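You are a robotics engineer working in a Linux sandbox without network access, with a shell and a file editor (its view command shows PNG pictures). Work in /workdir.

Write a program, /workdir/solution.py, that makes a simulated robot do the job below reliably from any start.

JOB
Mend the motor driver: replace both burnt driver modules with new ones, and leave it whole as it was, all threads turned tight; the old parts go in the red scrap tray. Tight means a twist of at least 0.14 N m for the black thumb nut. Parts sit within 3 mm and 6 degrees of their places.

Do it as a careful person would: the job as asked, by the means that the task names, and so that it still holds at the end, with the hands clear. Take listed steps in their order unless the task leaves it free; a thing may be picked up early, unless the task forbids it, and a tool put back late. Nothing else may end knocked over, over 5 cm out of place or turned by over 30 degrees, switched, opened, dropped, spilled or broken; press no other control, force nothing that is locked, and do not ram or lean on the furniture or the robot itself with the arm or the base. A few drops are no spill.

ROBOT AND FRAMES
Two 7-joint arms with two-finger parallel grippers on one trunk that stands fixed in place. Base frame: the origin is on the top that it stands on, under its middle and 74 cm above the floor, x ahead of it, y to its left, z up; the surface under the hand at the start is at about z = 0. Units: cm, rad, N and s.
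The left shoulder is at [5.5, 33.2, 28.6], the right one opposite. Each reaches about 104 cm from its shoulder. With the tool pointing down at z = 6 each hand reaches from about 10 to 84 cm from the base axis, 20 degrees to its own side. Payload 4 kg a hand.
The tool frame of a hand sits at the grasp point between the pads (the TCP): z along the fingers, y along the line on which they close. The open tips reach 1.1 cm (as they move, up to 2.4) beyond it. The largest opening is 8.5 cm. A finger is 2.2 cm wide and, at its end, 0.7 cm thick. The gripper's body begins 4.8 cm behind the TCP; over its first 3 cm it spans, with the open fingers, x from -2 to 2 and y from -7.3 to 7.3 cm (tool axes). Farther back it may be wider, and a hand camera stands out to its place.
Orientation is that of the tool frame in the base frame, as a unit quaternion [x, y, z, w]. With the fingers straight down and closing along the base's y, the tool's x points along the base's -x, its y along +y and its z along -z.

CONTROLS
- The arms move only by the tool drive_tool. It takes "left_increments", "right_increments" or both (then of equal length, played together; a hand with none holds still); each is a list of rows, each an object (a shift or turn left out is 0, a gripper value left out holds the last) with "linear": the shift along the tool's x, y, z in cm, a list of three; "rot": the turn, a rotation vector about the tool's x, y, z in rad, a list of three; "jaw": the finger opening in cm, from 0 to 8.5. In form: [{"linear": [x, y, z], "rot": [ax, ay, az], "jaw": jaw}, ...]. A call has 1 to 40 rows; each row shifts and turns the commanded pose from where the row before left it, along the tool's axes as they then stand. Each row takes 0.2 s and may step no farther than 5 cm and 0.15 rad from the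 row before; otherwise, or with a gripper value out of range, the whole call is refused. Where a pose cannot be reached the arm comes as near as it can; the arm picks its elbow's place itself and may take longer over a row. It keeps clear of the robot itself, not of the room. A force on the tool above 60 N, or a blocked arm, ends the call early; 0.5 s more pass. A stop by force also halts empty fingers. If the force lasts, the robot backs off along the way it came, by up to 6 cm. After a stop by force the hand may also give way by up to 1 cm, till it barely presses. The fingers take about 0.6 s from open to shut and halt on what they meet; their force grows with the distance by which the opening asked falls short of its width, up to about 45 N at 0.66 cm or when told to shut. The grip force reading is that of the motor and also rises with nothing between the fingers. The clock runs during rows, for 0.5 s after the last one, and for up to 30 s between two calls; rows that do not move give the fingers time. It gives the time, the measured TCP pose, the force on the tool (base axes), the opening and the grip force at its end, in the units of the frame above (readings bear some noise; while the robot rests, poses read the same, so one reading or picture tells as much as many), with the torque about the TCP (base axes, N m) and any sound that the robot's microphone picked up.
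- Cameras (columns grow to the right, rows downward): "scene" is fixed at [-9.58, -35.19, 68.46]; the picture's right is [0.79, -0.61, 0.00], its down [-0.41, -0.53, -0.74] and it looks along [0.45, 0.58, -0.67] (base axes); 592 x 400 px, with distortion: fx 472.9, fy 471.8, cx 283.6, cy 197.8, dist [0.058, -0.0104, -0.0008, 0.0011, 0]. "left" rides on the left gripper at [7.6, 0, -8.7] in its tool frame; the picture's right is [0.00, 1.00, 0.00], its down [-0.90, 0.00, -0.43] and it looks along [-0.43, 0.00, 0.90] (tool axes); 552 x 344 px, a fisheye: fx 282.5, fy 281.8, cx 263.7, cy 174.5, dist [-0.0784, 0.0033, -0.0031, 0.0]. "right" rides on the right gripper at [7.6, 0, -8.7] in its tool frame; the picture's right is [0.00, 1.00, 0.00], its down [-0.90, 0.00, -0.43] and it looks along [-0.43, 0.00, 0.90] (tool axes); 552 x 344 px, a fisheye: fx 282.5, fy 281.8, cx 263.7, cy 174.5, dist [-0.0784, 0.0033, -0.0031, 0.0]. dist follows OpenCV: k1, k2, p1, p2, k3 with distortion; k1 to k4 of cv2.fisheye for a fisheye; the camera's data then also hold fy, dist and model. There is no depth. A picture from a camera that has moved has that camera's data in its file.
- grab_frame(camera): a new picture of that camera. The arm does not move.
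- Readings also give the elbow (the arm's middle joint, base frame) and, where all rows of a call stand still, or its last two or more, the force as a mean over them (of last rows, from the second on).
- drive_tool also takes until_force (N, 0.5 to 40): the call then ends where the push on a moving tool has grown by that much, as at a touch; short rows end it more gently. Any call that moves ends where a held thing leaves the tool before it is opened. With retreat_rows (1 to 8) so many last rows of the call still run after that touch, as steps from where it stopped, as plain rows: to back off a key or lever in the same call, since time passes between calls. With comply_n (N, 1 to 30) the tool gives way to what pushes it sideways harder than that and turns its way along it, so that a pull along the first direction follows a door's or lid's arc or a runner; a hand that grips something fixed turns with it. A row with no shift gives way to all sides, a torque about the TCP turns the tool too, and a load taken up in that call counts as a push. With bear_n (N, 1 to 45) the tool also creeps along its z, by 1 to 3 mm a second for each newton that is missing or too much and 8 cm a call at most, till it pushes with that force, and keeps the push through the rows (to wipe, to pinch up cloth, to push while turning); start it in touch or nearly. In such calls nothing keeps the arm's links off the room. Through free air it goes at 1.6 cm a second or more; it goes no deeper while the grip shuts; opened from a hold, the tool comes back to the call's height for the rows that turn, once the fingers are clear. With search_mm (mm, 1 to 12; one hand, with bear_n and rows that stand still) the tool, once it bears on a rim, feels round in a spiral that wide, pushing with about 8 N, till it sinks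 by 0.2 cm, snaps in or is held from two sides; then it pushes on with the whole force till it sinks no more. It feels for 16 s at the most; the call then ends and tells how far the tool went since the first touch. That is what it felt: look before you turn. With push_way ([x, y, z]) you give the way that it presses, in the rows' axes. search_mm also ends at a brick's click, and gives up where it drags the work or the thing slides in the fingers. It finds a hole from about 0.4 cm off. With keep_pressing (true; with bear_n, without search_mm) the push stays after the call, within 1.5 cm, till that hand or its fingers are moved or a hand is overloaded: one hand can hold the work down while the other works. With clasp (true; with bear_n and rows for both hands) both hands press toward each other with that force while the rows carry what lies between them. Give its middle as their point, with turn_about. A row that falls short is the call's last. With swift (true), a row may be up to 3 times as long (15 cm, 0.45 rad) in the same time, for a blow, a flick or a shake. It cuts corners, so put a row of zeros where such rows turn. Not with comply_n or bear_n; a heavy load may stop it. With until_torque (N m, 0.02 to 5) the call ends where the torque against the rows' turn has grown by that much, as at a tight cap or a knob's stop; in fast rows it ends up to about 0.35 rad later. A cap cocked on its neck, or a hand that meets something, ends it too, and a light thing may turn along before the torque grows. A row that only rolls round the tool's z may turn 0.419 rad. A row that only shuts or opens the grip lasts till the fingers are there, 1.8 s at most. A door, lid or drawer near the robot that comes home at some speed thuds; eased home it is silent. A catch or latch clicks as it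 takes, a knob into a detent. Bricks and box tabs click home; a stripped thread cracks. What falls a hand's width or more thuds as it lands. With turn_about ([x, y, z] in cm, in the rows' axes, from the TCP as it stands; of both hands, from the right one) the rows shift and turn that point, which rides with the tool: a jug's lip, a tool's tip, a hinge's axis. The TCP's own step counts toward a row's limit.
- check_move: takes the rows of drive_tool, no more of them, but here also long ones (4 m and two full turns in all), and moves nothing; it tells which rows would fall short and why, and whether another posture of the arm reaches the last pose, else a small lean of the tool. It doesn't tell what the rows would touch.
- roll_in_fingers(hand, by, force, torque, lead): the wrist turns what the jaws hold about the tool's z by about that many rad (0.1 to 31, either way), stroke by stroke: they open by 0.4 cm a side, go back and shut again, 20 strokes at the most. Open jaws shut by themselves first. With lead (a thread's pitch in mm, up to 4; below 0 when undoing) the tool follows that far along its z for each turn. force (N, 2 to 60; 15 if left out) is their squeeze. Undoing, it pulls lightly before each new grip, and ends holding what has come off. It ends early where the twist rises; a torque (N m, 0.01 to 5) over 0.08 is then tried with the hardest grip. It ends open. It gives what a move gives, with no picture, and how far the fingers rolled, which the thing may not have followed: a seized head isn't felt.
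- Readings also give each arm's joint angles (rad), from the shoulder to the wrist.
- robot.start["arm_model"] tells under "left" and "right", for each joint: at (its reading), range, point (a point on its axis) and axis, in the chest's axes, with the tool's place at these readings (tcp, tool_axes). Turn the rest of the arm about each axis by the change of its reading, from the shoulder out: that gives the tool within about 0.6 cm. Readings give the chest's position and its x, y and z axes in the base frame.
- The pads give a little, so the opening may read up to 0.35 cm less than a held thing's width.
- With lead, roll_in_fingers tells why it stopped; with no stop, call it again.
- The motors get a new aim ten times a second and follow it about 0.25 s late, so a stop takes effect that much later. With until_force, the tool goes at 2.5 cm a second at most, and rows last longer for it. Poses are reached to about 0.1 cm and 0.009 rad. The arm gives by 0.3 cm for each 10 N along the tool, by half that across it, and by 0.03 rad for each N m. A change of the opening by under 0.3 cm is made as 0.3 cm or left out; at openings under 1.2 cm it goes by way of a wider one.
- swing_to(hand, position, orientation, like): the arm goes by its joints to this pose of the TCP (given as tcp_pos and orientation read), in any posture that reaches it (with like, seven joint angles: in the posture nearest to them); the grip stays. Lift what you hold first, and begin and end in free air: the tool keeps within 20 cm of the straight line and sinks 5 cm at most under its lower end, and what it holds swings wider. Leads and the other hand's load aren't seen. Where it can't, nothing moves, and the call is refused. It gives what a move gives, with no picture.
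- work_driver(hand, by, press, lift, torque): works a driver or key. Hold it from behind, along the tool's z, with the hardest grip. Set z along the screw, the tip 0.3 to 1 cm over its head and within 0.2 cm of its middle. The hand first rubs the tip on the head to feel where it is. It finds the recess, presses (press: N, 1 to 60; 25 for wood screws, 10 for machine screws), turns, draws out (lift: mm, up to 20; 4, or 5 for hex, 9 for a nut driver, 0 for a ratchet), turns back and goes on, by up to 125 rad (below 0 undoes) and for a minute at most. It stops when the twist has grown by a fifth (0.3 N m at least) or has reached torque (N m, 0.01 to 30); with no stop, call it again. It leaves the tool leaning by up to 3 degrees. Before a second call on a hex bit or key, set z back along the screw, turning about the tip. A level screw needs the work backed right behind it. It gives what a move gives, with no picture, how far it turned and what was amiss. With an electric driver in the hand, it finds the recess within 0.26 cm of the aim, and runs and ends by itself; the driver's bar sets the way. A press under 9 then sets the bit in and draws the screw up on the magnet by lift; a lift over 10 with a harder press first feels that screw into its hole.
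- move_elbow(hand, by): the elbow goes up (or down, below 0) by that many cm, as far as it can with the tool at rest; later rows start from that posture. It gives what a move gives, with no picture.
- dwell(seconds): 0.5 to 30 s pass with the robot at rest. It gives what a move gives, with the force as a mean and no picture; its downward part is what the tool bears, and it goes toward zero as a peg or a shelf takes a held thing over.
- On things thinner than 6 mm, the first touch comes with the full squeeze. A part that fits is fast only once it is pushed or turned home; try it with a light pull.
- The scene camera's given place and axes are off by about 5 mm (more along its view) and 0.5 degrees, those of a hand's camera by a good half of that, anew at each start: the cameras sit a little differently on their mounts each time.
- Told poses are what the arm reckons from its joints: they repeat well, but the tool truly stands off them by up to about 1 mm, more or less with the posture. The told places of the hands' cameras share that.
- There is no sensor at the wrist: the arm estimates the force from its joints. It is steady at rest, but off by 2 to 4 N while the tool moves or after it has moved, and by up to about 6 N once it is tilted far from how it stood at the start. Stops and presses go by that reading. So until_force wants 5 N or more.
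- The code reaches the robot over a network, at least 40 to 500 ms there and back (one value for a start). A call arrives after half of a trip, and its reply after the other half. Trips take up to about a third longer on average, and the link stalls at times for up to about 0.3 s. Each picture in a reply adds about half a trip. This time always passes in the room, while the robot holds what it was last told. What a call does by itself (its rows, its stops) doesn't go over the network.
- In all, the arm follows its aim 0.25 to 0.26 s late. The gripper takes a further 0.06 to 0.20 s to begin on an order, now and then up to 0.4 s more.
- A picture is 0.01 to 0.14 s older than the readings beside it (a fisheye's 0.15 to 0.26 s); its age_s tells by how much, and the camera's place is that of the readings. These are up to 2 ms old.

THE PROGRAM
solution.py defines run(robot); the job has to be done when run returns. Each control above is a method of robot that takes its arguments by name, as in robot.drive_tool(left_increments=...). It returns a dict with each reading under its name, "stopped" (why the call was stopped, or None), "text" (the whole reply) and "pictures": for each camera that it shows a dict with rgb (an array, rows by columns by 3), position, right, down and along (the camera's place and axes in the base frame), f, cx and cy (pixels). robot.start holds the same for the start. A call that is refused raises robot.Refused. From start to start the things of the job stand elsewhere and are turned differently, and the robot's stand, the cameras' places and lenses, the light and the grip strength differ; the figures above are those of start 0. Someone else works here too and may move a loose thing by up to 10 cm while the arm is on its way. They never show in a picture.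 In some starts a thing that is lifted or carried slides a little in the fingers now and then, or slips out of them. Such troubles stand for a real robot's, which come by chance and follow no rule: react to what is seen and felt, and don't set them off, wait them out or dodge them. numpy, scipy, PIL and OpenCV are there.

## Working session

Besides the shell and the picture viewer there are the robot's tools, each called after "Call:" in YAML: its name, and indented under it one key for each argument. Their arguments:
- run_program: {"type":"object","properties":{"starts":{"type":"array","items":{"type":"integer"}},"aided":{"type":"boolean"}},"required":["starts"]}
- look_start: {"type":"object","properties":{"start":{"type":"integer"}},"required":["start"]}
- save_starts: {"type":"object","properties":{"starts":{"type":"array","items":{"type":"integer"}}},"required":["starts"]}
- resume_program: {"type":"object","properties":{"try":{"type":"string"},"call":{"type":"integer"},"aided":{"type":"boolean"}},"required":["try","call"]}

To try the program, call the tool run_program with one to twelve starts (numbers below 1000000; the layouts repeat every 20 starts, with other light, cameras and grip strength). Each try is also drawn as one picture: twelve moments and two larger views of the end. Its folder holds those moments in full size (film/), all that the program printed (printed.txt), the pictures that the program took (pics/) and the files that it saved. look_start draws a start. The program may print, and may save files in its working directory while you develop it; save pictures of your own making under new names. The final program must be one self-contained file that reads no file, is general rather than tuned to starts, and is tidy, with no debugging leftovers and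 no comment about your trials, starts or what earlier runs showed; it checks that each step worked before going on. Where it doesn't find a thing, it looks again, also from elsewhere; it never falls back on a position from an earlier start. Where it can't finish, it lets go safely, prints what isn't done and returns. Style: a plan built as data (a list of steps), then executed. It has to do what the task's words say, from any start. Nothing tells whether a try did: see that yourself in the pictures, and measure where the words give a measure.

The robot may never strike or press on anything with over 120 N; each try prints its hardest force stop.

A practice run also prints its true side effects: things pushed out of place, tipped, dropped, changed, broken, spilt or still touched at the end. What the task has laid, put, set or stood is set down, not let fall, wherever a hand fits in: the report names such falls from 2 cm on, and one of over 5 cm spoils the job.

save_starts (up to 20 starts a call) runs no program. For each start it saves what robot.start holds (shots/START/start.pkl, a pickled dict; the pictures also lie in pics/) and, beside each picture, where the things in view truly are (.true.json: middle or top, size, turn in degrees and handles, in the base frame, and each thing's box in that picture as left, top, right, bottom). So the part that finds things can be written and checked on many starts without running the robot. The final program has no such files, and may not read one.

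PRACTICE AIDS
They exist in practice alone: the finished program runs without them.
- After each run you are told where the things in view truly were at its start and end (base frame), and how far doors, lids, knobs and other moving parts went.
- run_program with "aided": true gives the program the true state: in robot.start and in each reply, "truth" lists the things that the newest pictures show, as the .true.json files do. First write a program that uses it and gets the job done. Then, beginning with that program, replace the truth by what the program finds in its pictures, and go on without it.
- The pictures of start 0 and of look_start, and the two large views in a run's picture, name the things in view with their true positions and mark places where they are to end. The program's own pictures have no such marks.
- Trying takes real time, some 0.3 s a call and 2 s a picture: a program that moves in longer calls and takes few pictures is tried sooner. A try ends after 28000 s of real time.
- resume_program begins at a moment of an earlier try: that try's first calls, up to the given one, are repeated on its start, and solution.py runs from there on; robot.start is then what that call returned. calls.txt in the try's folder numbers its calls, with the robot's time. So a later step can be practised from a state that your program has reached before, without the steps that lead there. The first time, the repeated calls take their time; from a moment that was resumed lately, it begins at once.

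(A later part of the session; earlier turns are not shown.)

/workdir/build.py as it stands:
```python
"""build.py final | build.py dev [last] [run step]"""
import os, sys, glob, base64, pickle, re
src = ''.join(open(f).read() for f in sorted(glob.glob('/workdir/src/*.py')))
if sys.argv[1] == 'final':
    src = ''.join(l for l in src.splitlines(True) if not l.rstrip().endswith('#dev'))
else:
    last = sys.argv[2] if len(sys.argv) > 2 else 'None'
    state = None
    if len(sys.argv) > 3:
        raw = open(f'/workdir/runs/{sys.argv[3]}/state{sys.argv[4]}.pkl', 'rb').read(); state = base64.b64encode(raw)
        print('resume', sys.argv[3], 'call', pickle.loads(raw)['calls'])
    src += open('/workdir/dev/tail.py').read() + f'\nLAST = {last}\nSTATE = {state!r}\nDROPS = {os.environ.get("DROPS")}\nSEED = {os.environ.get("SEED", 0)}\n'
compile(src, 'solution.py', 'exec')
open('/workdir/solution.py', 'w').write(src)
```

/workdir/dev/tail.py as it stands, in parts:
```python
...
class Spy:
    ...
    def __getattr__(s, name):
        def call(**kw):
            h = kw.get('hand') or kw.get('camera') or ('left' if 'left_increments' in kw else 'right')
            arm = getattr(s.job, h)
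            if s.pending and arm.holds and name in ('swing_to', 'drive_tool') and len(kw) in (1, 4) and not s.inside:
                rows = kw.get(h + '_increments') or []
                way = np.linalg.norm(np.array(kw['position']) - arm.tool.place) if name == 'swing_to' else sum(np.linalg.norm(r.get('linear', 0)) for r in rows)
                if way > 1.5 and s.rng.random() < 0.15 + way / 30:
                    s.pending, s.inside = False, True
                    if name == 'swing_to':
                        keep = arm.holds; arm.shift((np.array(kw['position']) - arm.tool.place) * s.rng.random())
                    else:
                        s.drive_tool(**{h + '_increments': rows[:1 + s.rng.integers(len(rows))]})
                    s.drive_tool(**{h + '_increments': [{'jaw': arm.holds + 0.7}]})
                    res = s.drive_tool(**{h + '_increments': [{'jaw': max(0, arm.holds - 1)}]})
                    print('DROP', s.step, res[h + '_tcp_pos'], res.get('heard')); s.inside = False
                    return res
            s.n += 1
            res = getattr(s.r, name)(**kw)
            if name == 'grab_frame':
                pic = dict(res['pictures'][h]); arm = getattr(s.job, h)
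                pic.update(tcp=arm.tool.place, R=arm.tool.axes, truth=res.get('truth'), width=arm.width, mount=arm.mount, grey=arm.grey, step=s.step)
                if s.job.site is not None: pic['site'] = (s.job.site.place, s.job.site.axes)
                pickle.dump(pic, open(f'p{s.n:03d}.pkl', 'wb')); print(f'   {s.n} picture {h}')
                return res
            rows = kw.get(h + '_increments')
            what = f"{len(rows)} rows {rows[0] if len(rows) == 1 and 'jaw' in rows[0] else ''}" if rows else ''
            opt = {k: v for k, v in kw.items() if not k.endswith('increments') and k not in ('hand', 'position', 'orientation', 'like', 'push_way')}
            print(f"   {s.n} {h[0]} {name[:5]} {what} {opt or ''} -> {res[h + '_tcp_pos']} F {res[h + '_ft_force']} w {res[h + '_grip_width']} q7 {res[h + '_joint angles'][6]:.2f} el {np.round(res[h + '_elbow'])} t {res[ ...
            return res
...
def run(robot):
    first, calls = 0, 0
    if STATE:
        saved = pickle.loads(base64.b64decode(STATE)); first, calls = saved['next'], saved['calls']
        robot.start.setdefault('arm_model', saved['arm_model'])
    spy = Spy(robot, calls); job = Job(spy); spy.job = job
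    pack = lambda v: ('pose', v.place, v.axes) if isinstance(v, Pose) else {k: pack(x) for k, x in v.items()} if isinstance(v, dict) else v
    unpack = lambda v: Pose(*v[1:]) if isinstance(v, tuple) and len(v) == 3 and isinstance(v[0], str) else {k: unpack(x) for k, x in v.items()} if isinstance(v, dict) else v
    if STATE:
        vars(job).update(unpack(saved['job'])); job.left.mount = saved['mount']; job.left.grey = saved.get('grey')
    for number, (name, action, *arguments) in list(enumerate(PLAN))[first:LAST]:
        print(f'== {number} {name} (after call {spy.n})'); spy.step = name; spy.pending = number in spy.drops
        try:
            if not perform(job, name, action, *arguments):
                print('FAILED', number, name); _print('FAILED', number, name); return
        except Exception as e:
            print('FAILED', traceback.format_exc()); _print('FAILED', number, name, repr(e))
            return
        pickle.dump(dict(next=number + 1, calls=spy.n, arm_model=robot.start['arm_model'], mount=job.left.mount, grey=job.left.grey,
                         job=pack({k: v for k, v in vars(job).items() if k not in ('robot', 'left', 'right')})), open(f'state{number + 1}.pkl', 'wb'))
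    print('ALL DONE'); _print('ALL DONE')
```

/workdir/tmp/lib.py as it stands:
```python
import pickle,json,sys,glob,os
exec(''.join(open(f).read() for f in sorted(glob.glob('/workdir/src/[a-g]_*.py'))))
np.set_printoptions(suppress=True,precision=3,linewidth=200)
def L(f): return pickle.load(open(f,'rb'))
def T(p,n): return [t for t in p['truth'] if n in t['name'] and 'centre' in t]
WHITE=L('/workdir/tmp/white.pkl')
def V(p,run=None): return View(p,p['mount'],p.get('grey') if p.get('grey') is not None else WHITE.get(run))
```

```bash
cd /workdir && sed -i "s/ grey=arm.grey,//; s/; job.left.grey = saved.get('grey')//; s/ grey=job.left.grey,//" dev/tail.py && grep -n grey dev/tail.py; sed -i "s/^def V(p,run=None).*/def V(p,run=None): return View(p,p['mount'])/" tmp/lib.py && python3 build.py final && wc solution.py && grep -n "print" solution.py; python3 -m pyflakes solution.py 2>&1 | head
```

```text
 1427  8151 67531 solution.py
1413:            print(f'Trouble with "{name}": {trouble}')
1417:            print(f'Trouble with letting go: {trouble}')
1425:            print('Not done: ' + '; '.join(name for name, *_ in PLAN[number:]))
1427:    print('The driver is mended.')
python3.13: No module named pyflakes
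```

Call:
run_program:
  starts: [40,41,42,43,44,45,46,47,48,49,50,51]

```text
start 40: the program ran to its end; ended at 1312 s after 558 calls; force stops 0; side effects: none; picture: runs/032_start40/film.png
truly, at the start (base frame, cm): heat sink middle [33.5, 17.0, 4.5], turned -90.0 degrees; fan block middle [33.5, 17.0, 6.0], turned -90.0 degrees; yellow fan guard middle [33.5, 17.0, 7.1], turned -90.0 degrees; red driver module middle [28.7, -0.7, 1.8], turned 178.0 degrees; red driver module middle [25.3, -12.8, 0.8], turned 86.0 degrees; black thumb nut middle [33.5, 24.8, 8.2], turned -90.0 degrees; black thumb nut middle [33.5, 9.2, 8.2], turned -90.0 degrees; red scrap tray top [37.0, -1.5, 1.4], turned -90.0 degrees; red scrap tray middle [37.0, -1.5, 2.1], turned -90.0 degrees; driver leaflet middle [59.4, 12.9, 13.3], turned -91.0 degrees; yellow cloth middle [32.7, -25.8, 2.3], its own corners [[42.0, -24.8, 0.1], [38.1, -31.1, 0.1], [27.2, -29.9, 0.1], [29.7, -16.2, 1.0]], 22% lying open; driver chassis middle [33.5, 17.0, 4.6], turned -90.0 degrees; repair fixture board middle [33.5, 19.0, 1.0], turned -90.0 degrees
truly, at the end (base frame, cm): heat sink middle [33.5, 16.9, 4.5], turned -91.0 degrees; fan block middle [33.5, 16.9, 6.0], turned -91.0 degrees; yellow fan guard middle [33.5, 16.9, 7.1], turned -91.0 degrees; black thumb nut middle [33.6, 24.8, 8.2], turned 28.0 degrees; black thumb nut middle [33.4, 9.2, 8.2], turned 62.0 degrees; burnt driver module middle [37.1, -3.6, 2.2], turned 90.0 degrees; burnt driver module middle [37.3, 0.9, 2.2], turned 89.0 degrees; red scrap tray top [37.0, -1.5, 1.4], turned -90.0 degrees; driver chassis middle [33.5, 17.0, 4.6], turned -91.0 degrees; repair fixture board middle [33.5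, 19.0, 1.0], turned -90.0 degrees; servo box middle [23.5, -51.0, 1.7], turned -87.0 degrees; screen box middle [29.5, -68.0, 1.5], turned -87.0 degrees; brown carton left top flap middle [19.5, -67.0, 0.8], turned to 0.0 degrees (shut 90.0, open 0.0); logger box middle [7.5, -51.0, 2.0], turned -87.0 degrees; yellow cloth middle [32.7, -25.8, 2.3], its own corners [[42.0, -24.8, 0.1], [38.1, -31.1, 0.1], [27.2, -29.9, 0.1], [29.7, -16.2, 1.0]], 22% lying open; brown carton front top flap middle [19.9, -70.5, 0.2], turned to 0.0 degrees (shut 90.0, open 0.0)
truly, parts that move: brown carton left top flap turns from 90 (shut) to 0 (open) degrees: 0 at the start, 0 to 0 on the way, 0 at the end; brown carton front top flap turns from 90 (shut) to 0 (open) degrees: 0 at the start, 0 to 0 on the way, 0 at the end
The driver is mended.

start 41: the program ran to its end; ended at 1302 s after 501 calls; force stops 0; side effects: none; picture: runs/032_start41/film.png
truly, at the start (base frame, cm): heat sink middle [28.5, 7.0, 4.5], turned -90.0 degrees; fan block middle [28.5, 7.0, 6.0], turned -90.0 degrees; yellow fan guard middle [28.5, 7.0, 7.1], turned -90.0 degrees; red driver module middle [14.4, -5.5, 0.8], turned 45.0 degrees; red driver module middle [13.4, -12.8, 0.8], turned 147.0 degrees; black thumb nut middle [28.5, 14.8, 8.2], turned -90.0 degrees; black thumb nut middle [28.5, -0.8, 8.2], turned -90.0 degrees; red scrap tray top [30.8, -12.6, 1.4], turned -61.0 degrees; driver leaflet middle [52.8, 9.6, 13.3], turned -93.0 degrees; red scrap tray middle [30.8, -12.6, 2.1], turned -61.0 degrees; repair fixture board middle [28.5, 9.0, 1.0], turned -90.0 degrees; driver chassis middle [28.5, 7.0, 4.6], turned -90.0 degrees; yellow cloth middle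 [27.7, -35.8, 2.3], its own corners [[37.0, -34.8, 0.1], [33.1, -41.1, 0.1], [22.2, -39.9, 0.1], [24.7, -26.2, 1.0]], 22% lying open
truly, at the end (base frame, cm): heat sink middle [28.5, 6.9, 4.5], turned -90.0 degrees; fan block middle [28.4, 6.9, 6.0], turned -90.0 degrees; yellow fan guard middle [28.5, 6.9, 7.1], turned -90.0 degrees; red driver module middle [28.5, 2.5, 2.8], turned -90.0 degrees; black thumb nut middle [28.4, 14.8, 8.2], turned 38.0 degrees; black thumb nut middle [28.5, -0.8, 8.2], turned 82.0 degrees; burnt driver module middle [31.7, -14.4, 2.2], turned 119.0 degrees; burnt driver module middle [29.8, -10.8, 2.2], turned -61.0 degrees; red scrap tray top [30.8, -12.6, 1.4], turned -61.0 degrees; driver chassis middle [28.4, 7.0, 4.6], turned -90.0 degrees; repair fixture board middle [28.5, 9.0, 1.0], turned -90.0 degrees; yellow cloth middle [27.7, -35.8, 2.3], its own corners [[37.0, -34.8, 0.1], [33.1, -41.1, 0.1], [22.2, -39.9, 0.1], [24.7, -26.2, 1.0]], 22% lying open; servo box middle [18.5, -61.0, 1.7], turned -87.0 degrees; driver leaflet middle [52.8, 9.6, 13.3], turned -93.0 degrees; red scrap tray middle [30.8, -12.6, 2.1], turned -61.0 degrees; carton leaflet middle [49.4, -75.0, 13.3], turned -90.0 degrees
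The driver is mended.

start 42: the program ran to its end; ended at 1279 s after 494 calls; force stops 0; side effects: none; picture: runs/032_start42/film.png
truly, at the start (base frame, cm): heat sink middle [33.5, 7.0, 4.5], turned -90.0 degrees; fan block middle [33.5, 7.0, 6.0], turned -90.0 degrees; yellow fan guard middle [33.5, 7.0, 7.1], turned -90.0 degrees; red driver module middle [29.2, -6.6, 1.8], turned 137.0 degrees; red driver module middle [24.4, -12.1, 1.8], turned 139.0 degrees; black thumb nut middle [33.5, 14.8, 8.2], turned -90.0 degrees; black thumb nut middle [33.5, -0.8, 8.2], turned -90.0 degrees; red scrap tray top [37.0, -11.5, 1.4], turned -90.0 degrees; driver leaflet middle [58.7, 11.3, 13.3], turned -89.0 degrees; driver chassis middle [33.5, 7.0, 4.6], turned -90.0 degrees; red scrap tray middle [37.0, -11.5, 2.1], turned -90.0 degrees; repair fixture board middle [33.5, 9.0, 1.0], turned -90.0 degrees; yellow cloth middle [32.7, -35.8, 2.3], its own corners [[42.0, -34.8, 0.1], [38.1, -41.1, 0.1], [27.2, -39.9, 0.1], [29.7, -26.2, 1.0]], 22% lying open
truly, at the end (base frame, cm): heat sink middle [33.5, 7.1, 4.5], turned -90.0 degrees; fan block middle [33.4, 7.2, 6.0], turned -90.0 degrees; yellow fan guard middle [33.4, 7.1, 7.1], turned -90.0 degrees; black thumb nut middle [33.4, 14.9, 8.2], turned 83.0 degrees; black thumb nut middle [33.4, -0.7, 8.2], turned 85.0 degrees; burnt driver module middle [37.0, -13.4, 2.2], turned 90.0 degrees; burnt driver module middle [37.2, -9.4, 2.2], turned 90.0 degrees; red scrap tray top [37.0, -11.5, 1.4], turned -90.0 degrees; driver chassis middle [33.4, 7.1, 4.6], turned -90.0 degrees; repair fixture board middle [33.5, 9.0, 1.0], turned -90.0 degrees; servo box middle [23.5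, -61.0, 1.7], turned -87.0 degrees; yellow cloth middle [32.7, -35.8, 2.3], its own corners [[42.0, -34.8, 0.1], [38.1, -41.1, 0.1], [27.2, -39.9, 0.1], [29.7, -26.2, 1.0]], 22% lying open; driver leaflet middle [58.7, 11.3, 13.3], turned -89.0 degrees; red scrap tray middle [37.0, -11.5, 2.1], turned -90.0 degrees; logger box middle [7.5, -61.0, 2.0], turned -87.0 degrees; screen box middle [29.5, -78.0, 1.5], turned -87.0 degrees
truly, parts that move: brown carton left top flap turns from 90 (shut) to 0 (open) degrees: 0 at the start, 0 to 0 on the way, 0 at the end
The driver is mended.

start 43: the program ran to its end; ended at 1245 s after 498 calls; force stops 0; side effects: none; picture: runs/032_start43/film.png
truly, at the start (base frame, cm): heat sink middle [28.5, 17.0, 4.5], turned -90.0 degrees; fan block middle [28.5, 17.0, 6.0], turned -90.0 degrees; yellow fan guard middle [28.5, 17.0, 7.1], turned -90.0 degrees; red driver module middle [19.2, 3.2, 1.8], turned -79.0 degrees; red driver module middle [19.0, -12.3, 0.8], turned -140.0 degrees; black thumb nut middle [28.5, 24.8, 8.2], turned -90.0 degrees; black thumb nut middle [28.5, 9.2, 8.2], turned -90.0 degrees; red scrap tray top [30.6, 1.8, 1.4], turned -180.0 degrees; red scrap tray middle [30.6, 1.8, 2.1], turned -180.0 degrees; driver leaflet middle [54.5, 18.5, 13.3], turned -86.0 degrees; driver chassis middle [28.5, 17.0, 4.6], turned -90.0 degrees; repair fixture board middle [28.5, 19.0, 1.0], turned -90.0 degrees; yellow cloth middle [27.7, -25.8, 2.3], its own corners [[37.0, -24.8, 0.1], [33.1, -31.1, 0.1], [22.2, -29.9, 0.1], [24.7, -16.2, 1.0]], 22% lying open
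truly, at the end (base frame, cm): heat sink middle [28.5, 16.9, 4.5], turned -91.0 degrees; fan block middle [28.5, 16.9, 6.0], turned -91.0 degrees; yellow fan guard middle [28.5, 16.9, 7.1], turned -91.0 degrees; black thumb nut middle [28.6, 24.8, 8.2], turned -22.0 degrees; black thumb nut middle [28.4, 9.2, 8.2], turned 83.0 degrees; burnt driver module middle [32.5, 1.9, 2.2], turned 180.0 degrees; burnt driver module middle [28.9, 1.6, 2.2], turned 0.0 degrees; red scrap tray top [30.6, 1.8, 1.4], turned 180.0 degrees; driver chassis middle [28.5, 17.0, 4.6], turned -91.0 degrees; repair fixture board middle [28.5, 19.0, 1.0], turned -90.0 degrees; servo box middle [18.5, -51.0, 1.7], turned -87.0 degrees; screen box middle [24.5, -68.0, 1.5], turned -87.0 degrees; carton leaflet middle [49.4, -65.0, 13.3], turned -90.0 degrees; red scrap tray middle [30.6, 1.8, 2.1], turned 180.0 degrees; driver leaflet middle [54.5, 18.5, 13.3], turned -86.0 degrees; brown carton left top flap middle [14.5, -67.0, 0.8], turned to 0.0 degrees (shut 90.0, open 0.0)
truly, parts that move: brown carton left top flap turns from 90 (shut) to 0 (open) degrees: 0 at the start, 0 to 0 on the way, 0 at the end; brown carton front top flap turns from 90 (shut) to 0 (open) degrees: 0 at the start, 0 to 0 on the way, 0 at the end
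The driver is mended.

start 44: the program ran to its end; ended at 1415 s after 554 calls; force stops 0; side effects: none; picture: runs/032_start44/film.png
truly, at the start (base frame, cm): heat sink middle [33.5, 12.0, 4.5], turned -90.0 degrees; fan block middle [33.5, 12.0, 6.0], turned -90.0 degrees; yellow fan guard middle [33.5, 12.0, 7.1], turned -90.0 degrees; red driver module middle [20.0, -2.7, 0.8], turned 160.0 degrees; red driver module middle [16.9, -10.6, 0.8], turned -71.0 degrees; black thumb nut middle [33.5, 19.8, 8.2], turned -90.0 degrees; black thumb nut middle [33.5, 4.2, 8.2], turned -90.0 degrees; red scrap tray top [37.0, -6.5, 1.4], turned -90.0 degrees; red scrap tray middle [37.0, -6.5, 2.1], turned -90.0 degrees; driver chassis middle [33.5, 12.0, 4.6], turned -90.0 degrees; repair fixture board middle [33.5, 14.0, 1.0], turned -90.0 degrees; driver leaflet middle [58.2, 7.7, 13.3], turned -90.0 degrees; yellow cloth middle [32.7, -30.8, 2.3], its own corners [[42.0, -29.8, 0.1], [38.1, -36.1, 0.1], [27.2, -34.9, 0.1], [29.7, -21.2, 1.0]], 22% lying open
truly, at the end (base frame, cm): heat sink middle [33.5, 12.0, 4.5], turned -91.0 degrees; fan block middle [33.5, 11.9, 6.0], turned -91.0 degrees; yellow fan guard middle [33.5, 12.0, 7.1], turned -91.0 degrees; black thumb nut middle [33.5, 19.8, 8.2], turned 26.0 degrees; black thumb nut middle [33.4, 4.2, 8.2], turned 59.0 degrees; burnt driver module middle [36.9, -8.4, 2.2], turned 89.0 degrees; burnt driver module middle [36.9, -4.7, 2.2], turned 90.0 degrees; red scrap tray top [37.0, -6.5, 1.4], turned -90.0 degrees; driver chassis middle [33.5, 12.0, 4.6], turned -90.0 degrees; repair fixture board middle [33.5, 14.0, 1.0], turned -90.0 degrees; servo box middle [23.5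, -56.0, 1.7], turned -87.0 degrees; yellow cloth middle [32.7, -30.8, 2.3], its own corners [[42.0, -29.8, 0.1], [38.1, -36.1, 0.1], [27.2, -34.9, 0.1], [29.7, -21.2, 1.0]], 22% lying open; logger box middle [7.5, -56.0, 2.0], turned -87.0 degrees; screen box middle [29.5, -73.0, 1.5], turned -87.0 degrees; driver leaflet middle [58.2, 7.7, 13.3], turned -90.0 degrees; red scrap tray middle [37.0, -6.5, 2.1], turned -90.0 degrees
truly, parts that move: brown carton left top flap turns from 90 (shut) to 0 (open) degrees: 0 at the start, 0 to 0 on the way, 0 at the end; brown carton front top flap turns from 90 (shut) to 0 (open) degrees: 0 at the start, 0 to 0 on the way, 0 at the end
Trouble with "take off the heat sink": the heat sink was not found
The driver is mended.

start 45: the program ran to its end; ended at 1333 s after 537 calls; force stops 0; side effects: none; picture: runs/032_start45/film.png
truly, at the start (base frame, cm): heat sink middle [28.5, 17.0, 4.5], turned -90.0 degrees; fan block middle [28.5, 17.0, 6.0], turned -90.0 degrees; yellow fan guard middle [28.5, 17.0, 7.1], turned -90.0 degrees; red driver module middle [14.5, 4.1, 0.8], turned -29.0 degrees; red driver module middle [19.8, -11.1, 0.8], turned 148.0 degrees; black thumb nut middle [28.5, 24.8, 8.2], turned -90.0 degrees; black thumb nut middle [28.5, 9.2, 8.2], turned -90.0 degrees; red scrap tray top [30.4, -1.2, 1.4], turned 12.0 degrees; red scrap tray middle [30.4, -1.2, 2.1], turned 12.0 degrees; driver leaflet middle [55.1, 25.1, 13.3], turned -86.0 degrees; driver chassis middle [28.5, 17.0, 4.6], turned -90.0 degrees; repair fixture board middle [28.5, 19.0, 1.0], turned -90.0 degrees; yellow cloth middle [27.7, -25.8, 2.3], its own corners [[37.0, -24.8, 0.1], [33.1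, -31.1, 0.1], [22.2, -29.9, 0.1], [24.7, -16.2, 1.0]], 22% lying open
truly, at the end (base frame, cm): heat sink middle [28.5, 16.9, 4.5], turned -91.0 degrees; fan block middle [28.5, 16.9, 6.0], turned -91.0 degrees; yellow fan guard middle [28.5, 16.9, 7.1], turned -91.0 degrees; black thumb nut middle [28.6, 24.8, 8.2], turned -25.0 degrees; black thumb nut middle [28.4, 9.2, 8.2], turned -29.0 degrees; burnt driver module middle [32.4, -0.8, 2.2], turned -168.0 degrees; burnt driver module middle [28.7, -1.5, 2.2], turned 12.0 degrees; red scrap tray top [30.4, -1.2, 1.4], turned 12.0 degrees; driver chassis middle [28.5, 17.0, 4.6], turned -91.0 degrees; repair fixture board middle [28.5, 19.0, 1.0], turned -90.0 degrees; servo box middle [18.5, -51.0, 1.7], turned -87.0 degrees; screen box middle [24.5, -68.0, 1.5], turned -87.0 degrees; carton leaflet middle [49.4, -65.0, 13.3], turned -90.0 degrees; brown carton left top flap middle [14.5, -67.0, 0.8], turned to 0.0 degrees (shut 90.0, open 0.0); red scrap tray middle [30.4, -1.2, 2.1], turned 12.0 degrees; yellow cloth middle [27.7, -25.8, 2.3], its own corners [[37.0, -24.8, 0.1], [33.1, -31.1, 0.1], [22.2, -29.9, 0.1], [24.7, -16.2, 1.0]], 22% lying open
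truly, parts that move: brown carton left top flap turns from 90 (shut) to 0 (open) degrees: 0 at the start, 0 to 0 on the way, 0 at the end
The driver is mended.

start 46: the program ran to its end; ended at 1302 s after 502 calls; force stops 0; side effects: none; picture: runs/032_start46/film.png
truly, at the start (base frame, cm): heat sink middle [33.5, 12.0, 4.5], turned -90.0 degrees; fan block middle [33.5, 12.0, 6.0], turned -90.0 degrees; yellow fan guard middle [33.5, 12.0, 7.1], turned -90.0 degrees; red driver module middle [24.3, -0.9, 1.8], turned 47.0 degrees; red driver module middle [29.9, -16.9, 0.8], turned -51.0 degrees; black thumb nut middle [33.5, 19.8, 8.2], turned -90.0 degrees; black thumb nut middle [33.5, 4.2, 8.2], turned -90.0 degrees; red scrap tray top [37.0, -6.5, 1.4], turned -90.0 degrees; driver leaflet middle [59.0, 17.3, 13.3], turned -89.0 degrees; driver chassis middle [33.5, 12.0, 4.6], turned -90.0 degrees; repair fixture board middle [33.5, 14.0, 1.0], turned -90.0 degrees; red scrap tray middle [37.0, -6.5, 2.1], turned -90.0 degrees; yellow cloth middle [32.7, -30.8, 2.3], its own corners [[42.0, -29.8, 0.1], [38.1, -36.1, 0.1], [27.2, -34.9, 0.1], [29.7, -21.2, 1.0]], 22% lying open
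truly, at the end (base frame, cm): heat sink middle [33.5, 11.9, 4.5], turned -90.0 degrees; fan block middle [33.5, 11.9, 6.0], turned -90.0 degrees; yellow fan guard middle [33.5, 11.9, 7.1], turned -90.0 degrees; black thumb nut middle [33.6, 19.8, 8.2], turned 90.0 degrees; black thumb nut middle [33.4, 4.2, 8.2], turned 95.0 degrees; burnt driver module middle [37.0, -8.6, 2.2], turned 90.0 degrees; burnt driver module middle [37.4, -4.6, 2.2], turned 90.0 degrees; red scrap tray top [37.0, -6.5, 1.4], turned -90.0 degrees; driver chassis middle [33.5, 12.0, 4.6], turned -91.0 degrees; repair fixture board middle [33.5, 14.0, 1.0], turned -90.0 degrees; servo box middle [23.5, -56.0, 1.7], turned -87.0 degrees; yellow cloth middle [32.7, -30.8, 2.3], its own corners [[42.0, -29.8, 0.1], [38.1, -36.1, 0.1], [27.2, -34.9, 0.1], [29.7, -21.2, 1.0]], 22% lying open; driver leaflet middle [59.0, 17.3, 13.3], turned -89.0 degrees; logger box middle [7.5, -56.0, 2.0], turned -87.0 degrees; screen box middle [29.5, -73.0, 1.5], turned -87.0 degrees; red scrap tray middle [37.0, -6.5, 2.1], turned -90.0 degrees
truly, parts that move: brown carton left top flap turns from 90 (shut) to 0 (open) degrees: 0 at the start, 0 to 0 on the way, 0 at the end
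The driver is mended.

start 47: the program ran to its end; ended at 1251 s after 533 calls; force stops 0; side effects: none; picture: runs/032_start47/film.png
truly, at the start (base frame, cm): heat sink middle [33.5, 12.0, 4.5], turned -90.0 degrees; fan block middle [33.5, 12.0, 6.0], turned -90.0 degrees; yellow fan guard middle [33.5, 12.0, 7.1], turned -90.0 degrees; red driver module middle [22.7, -4.9, 1.8], turned 99.0 degrees; red driver module middle [22.2, -17.5, 0.8], turned -17.0 degrees; black thumb nut middle [33.5, 19.8, 8.2], turned -90.0 degrees; black thumb nut middle [33.5, 4.2, 8.2], turned -90.0 degrees; red scrap tray top [35.6, -6.8, 1.4], turned -17.0 degrees; red scrap tray middle [35.6, -6.8, 2.1], turned -17.0 degrees; driver leaflet middle [58.1, 8.4, 13.3], turned -88.0 degrees; driver chassis middle [33.5, 12.0, 4.6], turned -90.0 degrees; yellow cloth middle [32.7, -30.8, 2.3], its own corners [[42.0, -29.8, 0.1], [38.1, -36.1, 0.1], [27.2, -34.9, 0.1], [29.7, -21.2, 1.0]], 22% lying open; repair fixture board middle [33.5, 14.0, 1.0], turned -90.0 degrees
truly, at the end (base frame, cm): heat sink middle [33.4, 12.1, 4.5], turned -91.0 degrees; fan block middle [33.5, 12.1, 6.0], turned -91.0 degrees; yellow fan guard middle [33.4, 12.0, 7.1], turned -91.0 degrees; black thumb nut middle [33.5, 19.8, 8.2], turned -4.0 degrees; black thumb nut middle [33.4, 4.2, 8.2], turned 18.0 degrees; burnt driver module middle [37.5, -7.3, 2.2], turned 163.0 degrees; burnt driver module middle [34.0, -6.2, 2.2], turned -17.0 degrees; red scrap tray top [35.6, -6.8, 1.4], turned -17.0 degrees; driver chassis middle [33.5, 12.0, 4.6], turned -91.0 degrees; repair fixture board middle [33.5, 14.0, 1.0], turned -90.0 degrees; servo box middle [23.5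, -56.0, 1.7], turned -87.0 degrees; yellow cloth middle [32.7, -30.8, 2.3], its own corners [[42.0, -29.8, 0.1], [38.1, -36.1, 0.1], [27.2, -34.9, 0.1], [29.7, -21.2, 1.0]], 22% lying open; logger box middle [7.5, -56.0, 2.0], turned -87.0 degrees; screen box middle [29.5, -73.0, 1.5], turned -87.0 degrees; driver leaflet middle [58.1, 8.4, 13.3], turned -88.0 degrees; red scrap tray middle [35.6, -6.8, 2.1], turned -17.0 degrees
truly, parts that move: brown carton left top flap turns from 90 (shut) to 0 (open) degrees: 0 at the start, 0 to 0 on the way, 0 at the end; brown carton front top flap turns from 90 (shut) to 0 (open) degrees: 0 at the start, 0 to 0 on the way, 0 at the end
Trouble with "screw on the right nut": the nut is no longer where it was
The driver is mended.

start 48: the program ran to its end; ended at 1209 s after 486 calls; force stops 0; side effects: none; picture: runs/032_start48/film.png
truly, at the start (base frame, cm): heat sink middle [33.5, 12.0, 4.5], turned -90.0 degrees; fan block middle [33.5, 12.0, 6.0], turned -90.0 degrees; yellow fan guard middle [33.5, 12.0, 7.1], turned -90.0 degrees; red driver module middle [22.7, -1.5, 1.8], turned 103.0 degrees; red driver module middle [19.2, -15.2, 0.8], turned -148.0 degrees; black thumb nut middle [33.5, 19.8, 8.2], turned -90.0 degrees; black thumb nut middle [33.5, 4.2, 8.2], turned -90.0 degrees; red scrap tray top [34.8, -7.1, 1.4], turned -174.0 degrees; red scrap tray middle [34.8, -7.1, 2.1], turned -174.0 degrees; driver leaflet middle [60.7, 10.4, 13.3], turned -96.0 degrees; driver chassis middle [33.5, 12.0, 4.6], turned -90.0 degrees; yellow cloth middle [32.7, -30.8, 2.3], its own corners [[42.0, -29.8, 0.1], [38.1, -36.1, 0.1], [27.2, -34.9, 0.1], [29.7, -21.2, 1.0]],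 22% lying open; repair fixture board middle [33.5, 14.0, 1.0], turned -90.0 degrees
truly, at the end (base frame, cm): heat sink middle [33.5, 12.0, 4.5], turned -91.0 degrees; fan block middle [33.5, 12.0, 6.0], turned -91.0 degrees; yellow fan guard middle [33.4, 12.0, 7.1], turned -91.0 degrees; black thumb nut middle [33.6, 19.8, 8.2], turned 66.0 degrees; black thumb nut middle [33.4, 4.2, 8.2], turned 40.0 degrees; burnt driver module middle [36.7, -6.8, 2.2], turned -174.0 degrees; burnt driver module middle [32.9, -7.1, 2.2], turned 6.0 degrees; red scrap tray top [34.8, -7.1, 1.4], turned -174.0 degrees; driver chassis middle [33.5, 12.0, 4.6], turned -91.0 degrees; repair fixture board middle [33.5, 14.0, 1.0], turned -90.0 degrees; servo box middle [23.5, -56.0, 1.7], turned -87.0 degrees; yellow cloth middle [32.7, -30.8, 2.3], its own corners [[42.0, -29.8, 0.1], [38.1, -36.1, 0.1], [27.2, -34.9, 0.1], [29.7, -21.2, 1.0]], 22% lying open; logger box middle [7.5, -56.0, 2.0], turned -87.0 degrees; screen box middle [29.5, -73.0, 1.5], turned -87.0 degrees; red scrap tray middle [34.8, -7.1, 2.1], turned -174.0 degrees; brown carton left top flap middle [19.5, -72.0, 0.8], turned to 0.0 degrees (shut 90.0, open 0.0)
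truly, parts that move: brown carton left top flap turns from 90 (shut) to 0 (open) degrees: 0 at the start, 0 to 0 on the way, 0 at the end
The driver is mended.

start 49: the program ran to its end; ended at 1392 s after 508 calls; force stops 0; side effects: none; picture: runs/032_start49/film.png
truly, at the start (base frame, cm): heat sink middle [28.5, 2.0, 4.5], turned -90.0 degrees; fan block middle [28.5, 2.0, 6.0], turned -90.0 degrees; yellow fan guard middle [28.5, 2.0, 7.1], turned -90.0 degrees; red driver module middle [13.3, -15.0, 0.8], turned -76.0 degrees; red driver module middle [14.6, -22.2, 0.8], turned -39.0 degrees; black thumb nut middle [28.5, 9.8, 8.2], turned -90.0 degrees; black thumb nut middle [28.5, -5.8, 8.2], turned -90.0 degrees; red scrap tray top [32.0, -16.5, 1.4], turned -90.0 degrees; driver leaflet middle [54.7, -1.8, 13.3], turned -89.0 degrees; driver chassis middle [28.5, 2.0, 4.6], turned -90.0 degrees; repair fixture board middle [28.5, 4.0, 1.0], turned -90.0 degrees; yellow cloth middle [27.7, -40.8, 2.3], its own corners [[37.0, -39.8, 0.1], [33.1, -46.1, 0.1], [22.2, -44.9, 0.1], [24.7, -31.2, 1.0]], 22% lying open; red scrap tray middle [32.0, -16.5, 2.1], turned -90.0 degrees
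truly, at the end (base frame, cm): heat sink middle [28.6, 2.0, 4.5], turned -90.0 degrees; fan block middle [28.6, 2.0, 6.0], turned -90.0 degrees; yellow fan guard middle [28.6, 2.0, 7.1], turned -91.0 degrees; black thumb nut middle [28.6, 9.8, 8.2], turned 148.0 degrees; black thumb nut middle [28.5, -5.8, 8.2], turned 118.0 degrees; burnt driver module middle [32.0, -18.7, 2.2], turned 90.0 degrees; burnt driver module middle [32.2, -14.6, 2.2], turned 90.0 degrees; red scrap tray top [32.0, -16.5, 1.4], turned -90.0 degrees; driver chassis middle [28.5, 2.0, 4.6], turned -90.0 degrees; repair fixture board middle [28.5, 4.0, 1.0], turned -90.0 degrees; yellow cloth middle [27.7, -40.8, 2.3], its own corners [[37.0, -39.8, 0.1], [33.1, -46.1, 0.1], [22.2, -44.9, 0.1], [24.7, -31.2, 1.0]], 22% lying open; servo box middle [18.5, -66.0, 1.7], turned -87.0 degrees; red scrap tray middle [32.0, -16.5, 2.1], turned -90.0 degrees; driver leaflet middle [54.7, -1.8, 13.3], turned -89.0 degrees; logger box middle [2.5, -66.0, 2.0], turned -87.0 degrees; carton leaflet middle [49.4, -80.0, 13.3], turned -90.0 degrees
The driver is mended.

start 50: the program ran to its end; ended at 1380 s after 493 calls; force stops 0; side effects: none; picture: runs/032_start50/film.png
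truly, at the start (base frame, cm): heat sink middle [33.5, 12.0, 4.5], turned -90.0 degrees; fan block middle [33.5, 12.0, 6.0], turned -90.0 degrees; yellow fan guard middle [33.5, 12.0, 7.1], turned -90.0 degrees; red driver module middle [17.2, 2.3, 0.8], turned 49.0 degrees; red driver module middle [22.0, -16.4, 0.8], turned 111.0 degrees; black thumb nut middle [33.5, 19.8, 8.2], turned -90.0 degrees; black thumb nut middle [33.5, 4.2, 8.2], turned -90.0 degrees; red scrap tray top [34.7, -5.9, 1.4], turned -109.0 degrees; red scrap tray middle [34.7, -5.9, 2.1], turned -109.0 degrees; driver leaflet middle [59.6, 7.5, 13.3], turned -95.0 degrees; driver chassis middle [33.5, 12.0, 4.6], turned -90.0 degrees; repair fixture board middle [33.5, 14.0, 1.0], turned -90.0 degrees; yellow cloth middle [32.7, -30.8, 2.3], its own corners [[42.0, -29.8, 0.1], [38.1, -36.1, 0.1], [27.2, -34.9, 0.1], [29.7, -21.2, 1.0]], 22% lying open
truly, at the end (base frame, cm): heat sink middle [33.6, 11.9, 4.5], turned -91.0 degrees; fan block middle [33.5, 11.9, 6.0], turned -91.0 degrees; yellow fan guard middle [33.5, 11.9, 7.1], turned -91.0 degrees; black thumb nut middle [33.6, 19.8, 8.2], turned 2.0 degrees; black thumb nut middle [33.4, 4.2, 8.2], turned 18.0 degrees; burnt driver module middle [35.4, -4.1, 2.2], turned 71.0 degrees; burnt driver module middle [34.0, -7.8, 2.2], turned 72.0 degrees; red scrap tray top [34.7, -5.9, 1.4], turned -109.0 degrees; driver chassis middle [33.5, 12.0, 4.6], turned -91.0 degrees; repair fixture board middle [33.5, 14.0, 1.0], turned -90.0 degrees; servo box middle [23.5, -56.0, 1.7], turned -87.0 degrees; yellow cloth middle [32.7, -30.8, 2.3], its own corners [[42.0, -29.8, 0.1], [38.1, -36.1, 0.1], [27.2, -34.9, 0.1], [29.7,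 -21.2, 1.0]], 22% lying open; logger box middle [7.5, -56.0, 2.0], turned -87.0 degrees; screen box middle [29.5, -73.0, 1.5], turned -87.0 degrees; red scrap tray middle [34.7, -5.9, 2.1], turned -109.0 degrees; brown carton left top flap middle [19.5, -72.0, 0.8], turned to 0.0 degrees (shut 90.0, open 0.0)
truly, parts that move: brown carton left top flap turns from 90 (shut) to 0 (open) degrees: 0 at the start, 0 to 0 on the way, 0 at the end
The driver is mended.

start 51: the program ran to its end; ended at 1405 s after 524 calls; force stops 0; side effects: none; picture: runs/032_start51/film.png
truly, at the start (base frame, cm): heat sink middle [33.5, 12.0, 4.5], turned -90.0 degrees; fan block middle [33.5, 12.0, 6.0], turned -90.0 degrees; yellow fan guard middle [33.5, 12.0, 7.1], turned -90.0 degrees; red driver module middle [20.3, -1.9, 0.8], turned -46.0 degrees; red driver module middle [21.9, -11.4, 1.8], turned -43.0 degrees; black thumb nut middle [33.5, 19.8, 8.2], turned -90.0 degrees; black thumb nut middle [33.5, 4.2, 8.2], turned -90.0 degrees; red scrap tray top [37.0, -6.5, 1.4], turned -90.0 degrees; driver leaflet middle [58.7, 20.6, 13.3], turned -92.0 degrees; red scrap tray middle [37.0, -6.5, 2.1], turned -90.0 degrees; repair fixture board middle [33.5, 14.0, 1.0], turned -90.0 degrees; driver chassis middle [33.5, 12.0, 4.6], turned -90.0 degrees; yellow cloth middle [32.7, -30.8, 2.3], its own corners [[42.0, -29.8, 0.1], [38.1, -36.1, 0.1], [27.2, -34.9, 0.1], [29.7, -21.2, 1.0]], 22% lying open
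truly, at the end (base frame, cm): heat sink middle [33.5, 12.0, 4.5], turned -91.0 degrees; fan block middle [33.5, 12.0, 6.0], turned -91.0 degrees; yellow fan guard middle [33.5, 12.0, 7.1], turned -91.0 degrees; black thumb nut middle [33.6, 19.8, 8.2], turned 78.0 degrees; black thumb nut middle [33.4, 4.2, 8.2], turned 88.0 degrees; burnt driver module middle [36.9, -8.5, 2.2], turned 89.0 degrees; burnt driver module middle [36.9, -4.4, 2.2], turned 90.0 degrees; red scrap tray top [37.0, -6.5, 1.4], turned -90.0 degrees; driver chassis middle [33.5, 12.0, 4.6], turned -91.0 degrees; repair fixture board middle [33.5, 14.0, 1.0], turned -90.0 degrees; servo box middle [23.5, -56.0, 1.7], turned -87.0 degrees; yellow cloth middle [32.7, -30.8, 2.3], its own corners [[42.0, -29.8, 0.1], [38.1, -36.1, 0.1], [27.2, -34.9, 0.1], [29.7, -21.2, 1.0]], 22% lying open; driver leaflet middle [58.7, 20.6, 13.3], turned -92.0 degrees; logger box middle [7.5, -56.0, 2.0], turned -87.0 degrees; screen box middle [29.5, -73.0, 1.5], turned -87.0 degrees; red scrap tray middle [37.0, -6.5, 2.1], turned -90.0 degrees
truly, parts that move: brown carton left top flap turns from 90 (shut) to 0 (open) degrees: 0 at the start, 0 to 0 on the way, 0 at the end
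Trouble with "measure the driver": the views of the fan guard do not agree
The driver is mended.
```

```bash
cd /workdir && mkdir -p tmp/final && cp solution.py tmp/final/solution_032.py && ls runs/032_start40 runs/032_start40/film && ls runs/032_start40/pics | wc -l && head -5 runs/032_start40/calls.txt && for d in runs/032_*; do echo $d; cat $d/printed.txt; done
```

```text
runs/032_start40:
calls.txt
film
film.png
pics
printed.txt
solution.py

runs/032_start40/film:
00_0s.png
01_43s.png
02_85s.png
03_119s.png
04_197s.png
05_312s.png
06_431s.png
07_595s.png
08_824s.png
09_969s.png
10_1139s.png
11_1312s.png
142
1 4.4 s swing_to
2 8.8 s swing_to
3 11.0 s swing_to
4 13.6 s swing_to
5 16.3 s swing_to
runs/032_start40
The driver is mended.
runs/032_start41
The driver is mended.
runs/032_start42
The driver is mended.
runs/032_start43
The driver is mended.
runs/032_start44
Trouble with "take off the heat sink": the heat sink was not found
The driver is mended.
runs/032_start45
The driver is mended.
runs/032_start46
The driver is mended.
runs/032_start47
Trouble with "screw on the right nut": the nut is no longer where it was
The driver is mended.
runs/032_start48
The driver is mended.
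runs/032_start49
The driver is mended.
runs/032_start50
The driver is mended.
runs/032_start51
Trouble with "measure the driver": the views of the fan guard do not agree
The driver is mended.
```

View /workdir/runs/032_start44/film.png

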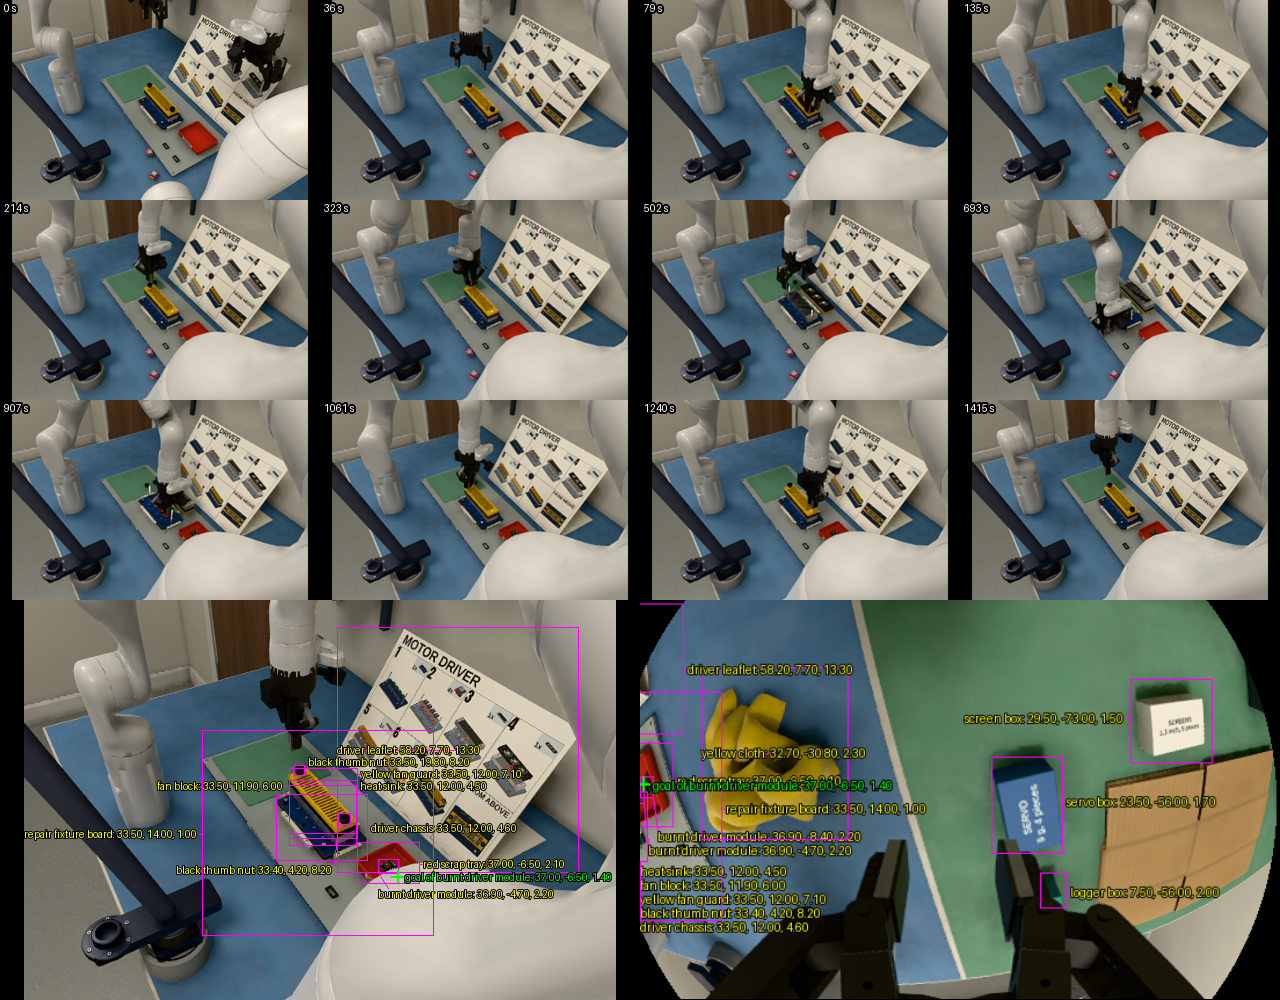

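```bash
cd /workdir && ls runs/032_start44/pics | tr '\n' ' '; echo; cat runs/032_start44/pics/$(ls runs/032_start44/pics | grep json | sed -n 5p); echo; ls runs/032_start51/pics | head -30 | tr '\n' ' '; cat dev/mont.py
```

```text
000_left.json 000_left.png 000_right.json 000_right.png 000_scene.json 000_scene.png 021_left.json 021_left.png 024_left.json 024_left.png 027_left.json 027_left.png 031_left.json 031_left.png 034_left.json 034_left.png 075_left.json 075_left.png 078_left.json 078_left.png 081_left.json 081_left.png 118_left.json 118_left.png 120_left.json 120_left.png 123_left.json 123_left.png 131_left.json 131_left.png 138_left.json 138_left.png 141_left.json 141_left.png 149_left.json 149_left.png 156_left.json 156_left.png 160_left.json 160_left.png 162_left.json 162_left.png 164_left.json 164_left.png 168_left.json 168_left.png 171_left.json 171_left.png 175_left.json 175_left.png 178_left.json 178_left.png 182_left.json 182_left.png 186_left.json 186_left.png 189_left.json 189_left.png 192_left.json 192_left.png 195_left.json 195_left.png 197_left.json 197_left.png 200_left.json 200_left.png 208_left.json 208_left.png 215_left.json 215_left.png 222_left.json 222_left.png 226_left.json 226_left.png 228_left.json 228_left.png 260_left.json 260_left.png 267_left.json 267_left.png 270_left.json 270_left.png 274_left.json 274_left.png 277_left.json 277_left.png 279_left.json 279_left.png 283_left.json 283_left.png 298_left.json 298_left.png 300_left.json 300_left.png 305_left.json 305_left.png 320_left.json 320_left.png 329_left.json 329_left.png 331_left.json 331_left.png 358_right.json 358_right.png 373_left.json 373_left.png 376_left.json 376_left.png 380_left.json 380_left.png 382_left.json 382_left.png 384_left.json 384_left.png 389_left.json 389_left.png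 403_left.json 403_left.png 412_left.json 412_left.png 415_left.json 415_left.png 422_left.json 422_left.png 429_left.json 429_left.png 432_left.json 432_left.png 440_left.json 440_left.png 447_left.json 447_left.png 450_left.json 450_left.png 457_left.json 457_left.png 467_left.json 467_left.png 472_left.json 472_left.png 474_left.json 474_left.png 478_left.json 478_left.png 485_left.json 485_left.png 537_left.json 537_left.png 543_left.json 543_left.png 545_left.json 545_left.png 549_left.json 549_left.png 558_left.json 558_left.png 606_left.json 606_left.png 
{"position": [40.89, 12.41, 24.68], "right": [0.0023, -1.0, -0.0033], "down": [-0.9031, -0.0034, 0.4295], "along": [-0.4295, 0.002, -0.9031], "f": 282.5, "cx": 263.7, "cy": 174.5, "fy": 281.8, "dist": [-0.0784, 0.0033, -0.0031, 0.0], "model": "fisheye", "age_s": 0.183}
000_left.json 000_left.png 000_right.json 000_right.png 000_scene.json 000_scene.png 021_left.json 021_left.png 024_left.json 024_left.png 027_left.json 027_left.png 031_left.json 031_left.png 039_left.json 039_left.png 042_left.json 042_left.png 045_left.json 045_left.png 049_left.json 049_left.png 052_left.json 052_left.png 091_left.json 091_left.png 094_left.json 094_left.png 097_left.json 097_left.png import sys, pickle, cv2, numpy as np
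out, scale, cols = sys.argv[1], float(sys.argv[2]), int(sys.argv[3])
ims=[]
for f in sys.argv[4:]:
    crop=None
    if '@' in f:
        f,c=f.split('@'); crop=list(map(int,c.split(',')))
    im = pickle.load(open(f,'rb'))['rgb'][:,:,::-1] if f.endswith('.pkl') else cv2.imread(f)
    if crop: im=im[crop[1]:crop[3],crop[0]:crop[2]]
    im=cv2.resize(np.ascontiguousarray(im),None,fx=scale,fy=scale,interpolation=cv2.INTER_CUBIC)
    cv2.putText(im,'/'.join(f.split('/')[-2:])[-34:],(4,14),cv2.FONT_HERSHEY_SIMPLEX,0.45,(0,255,255),1)
    ims.append(im)
H=max(i.shape[0] for i in ims); W=max(i.shape[1] for i in ims)
ims=[np.pad(i,((0,H-i.shape[0]),(0,W-i.shape[1]),(0,0))) for i in ims]
while len(ims)%cols: ims.append(np.zeros_like(ims[0]))
cv2.imwrite(out,np.vstack([np.hstack(ims[i:i+cols]) for i in range(0,len(ims),cols)]))
```

```bash
cd /workdir && d=runs/032_start44/pics; python3 dev/mont.py tmp/v.png 0.8 3 $d/{160,162,164,168,171,175,178,182,186,189,192,195,197,200,208}_left.png
```

```text
(no output)
```

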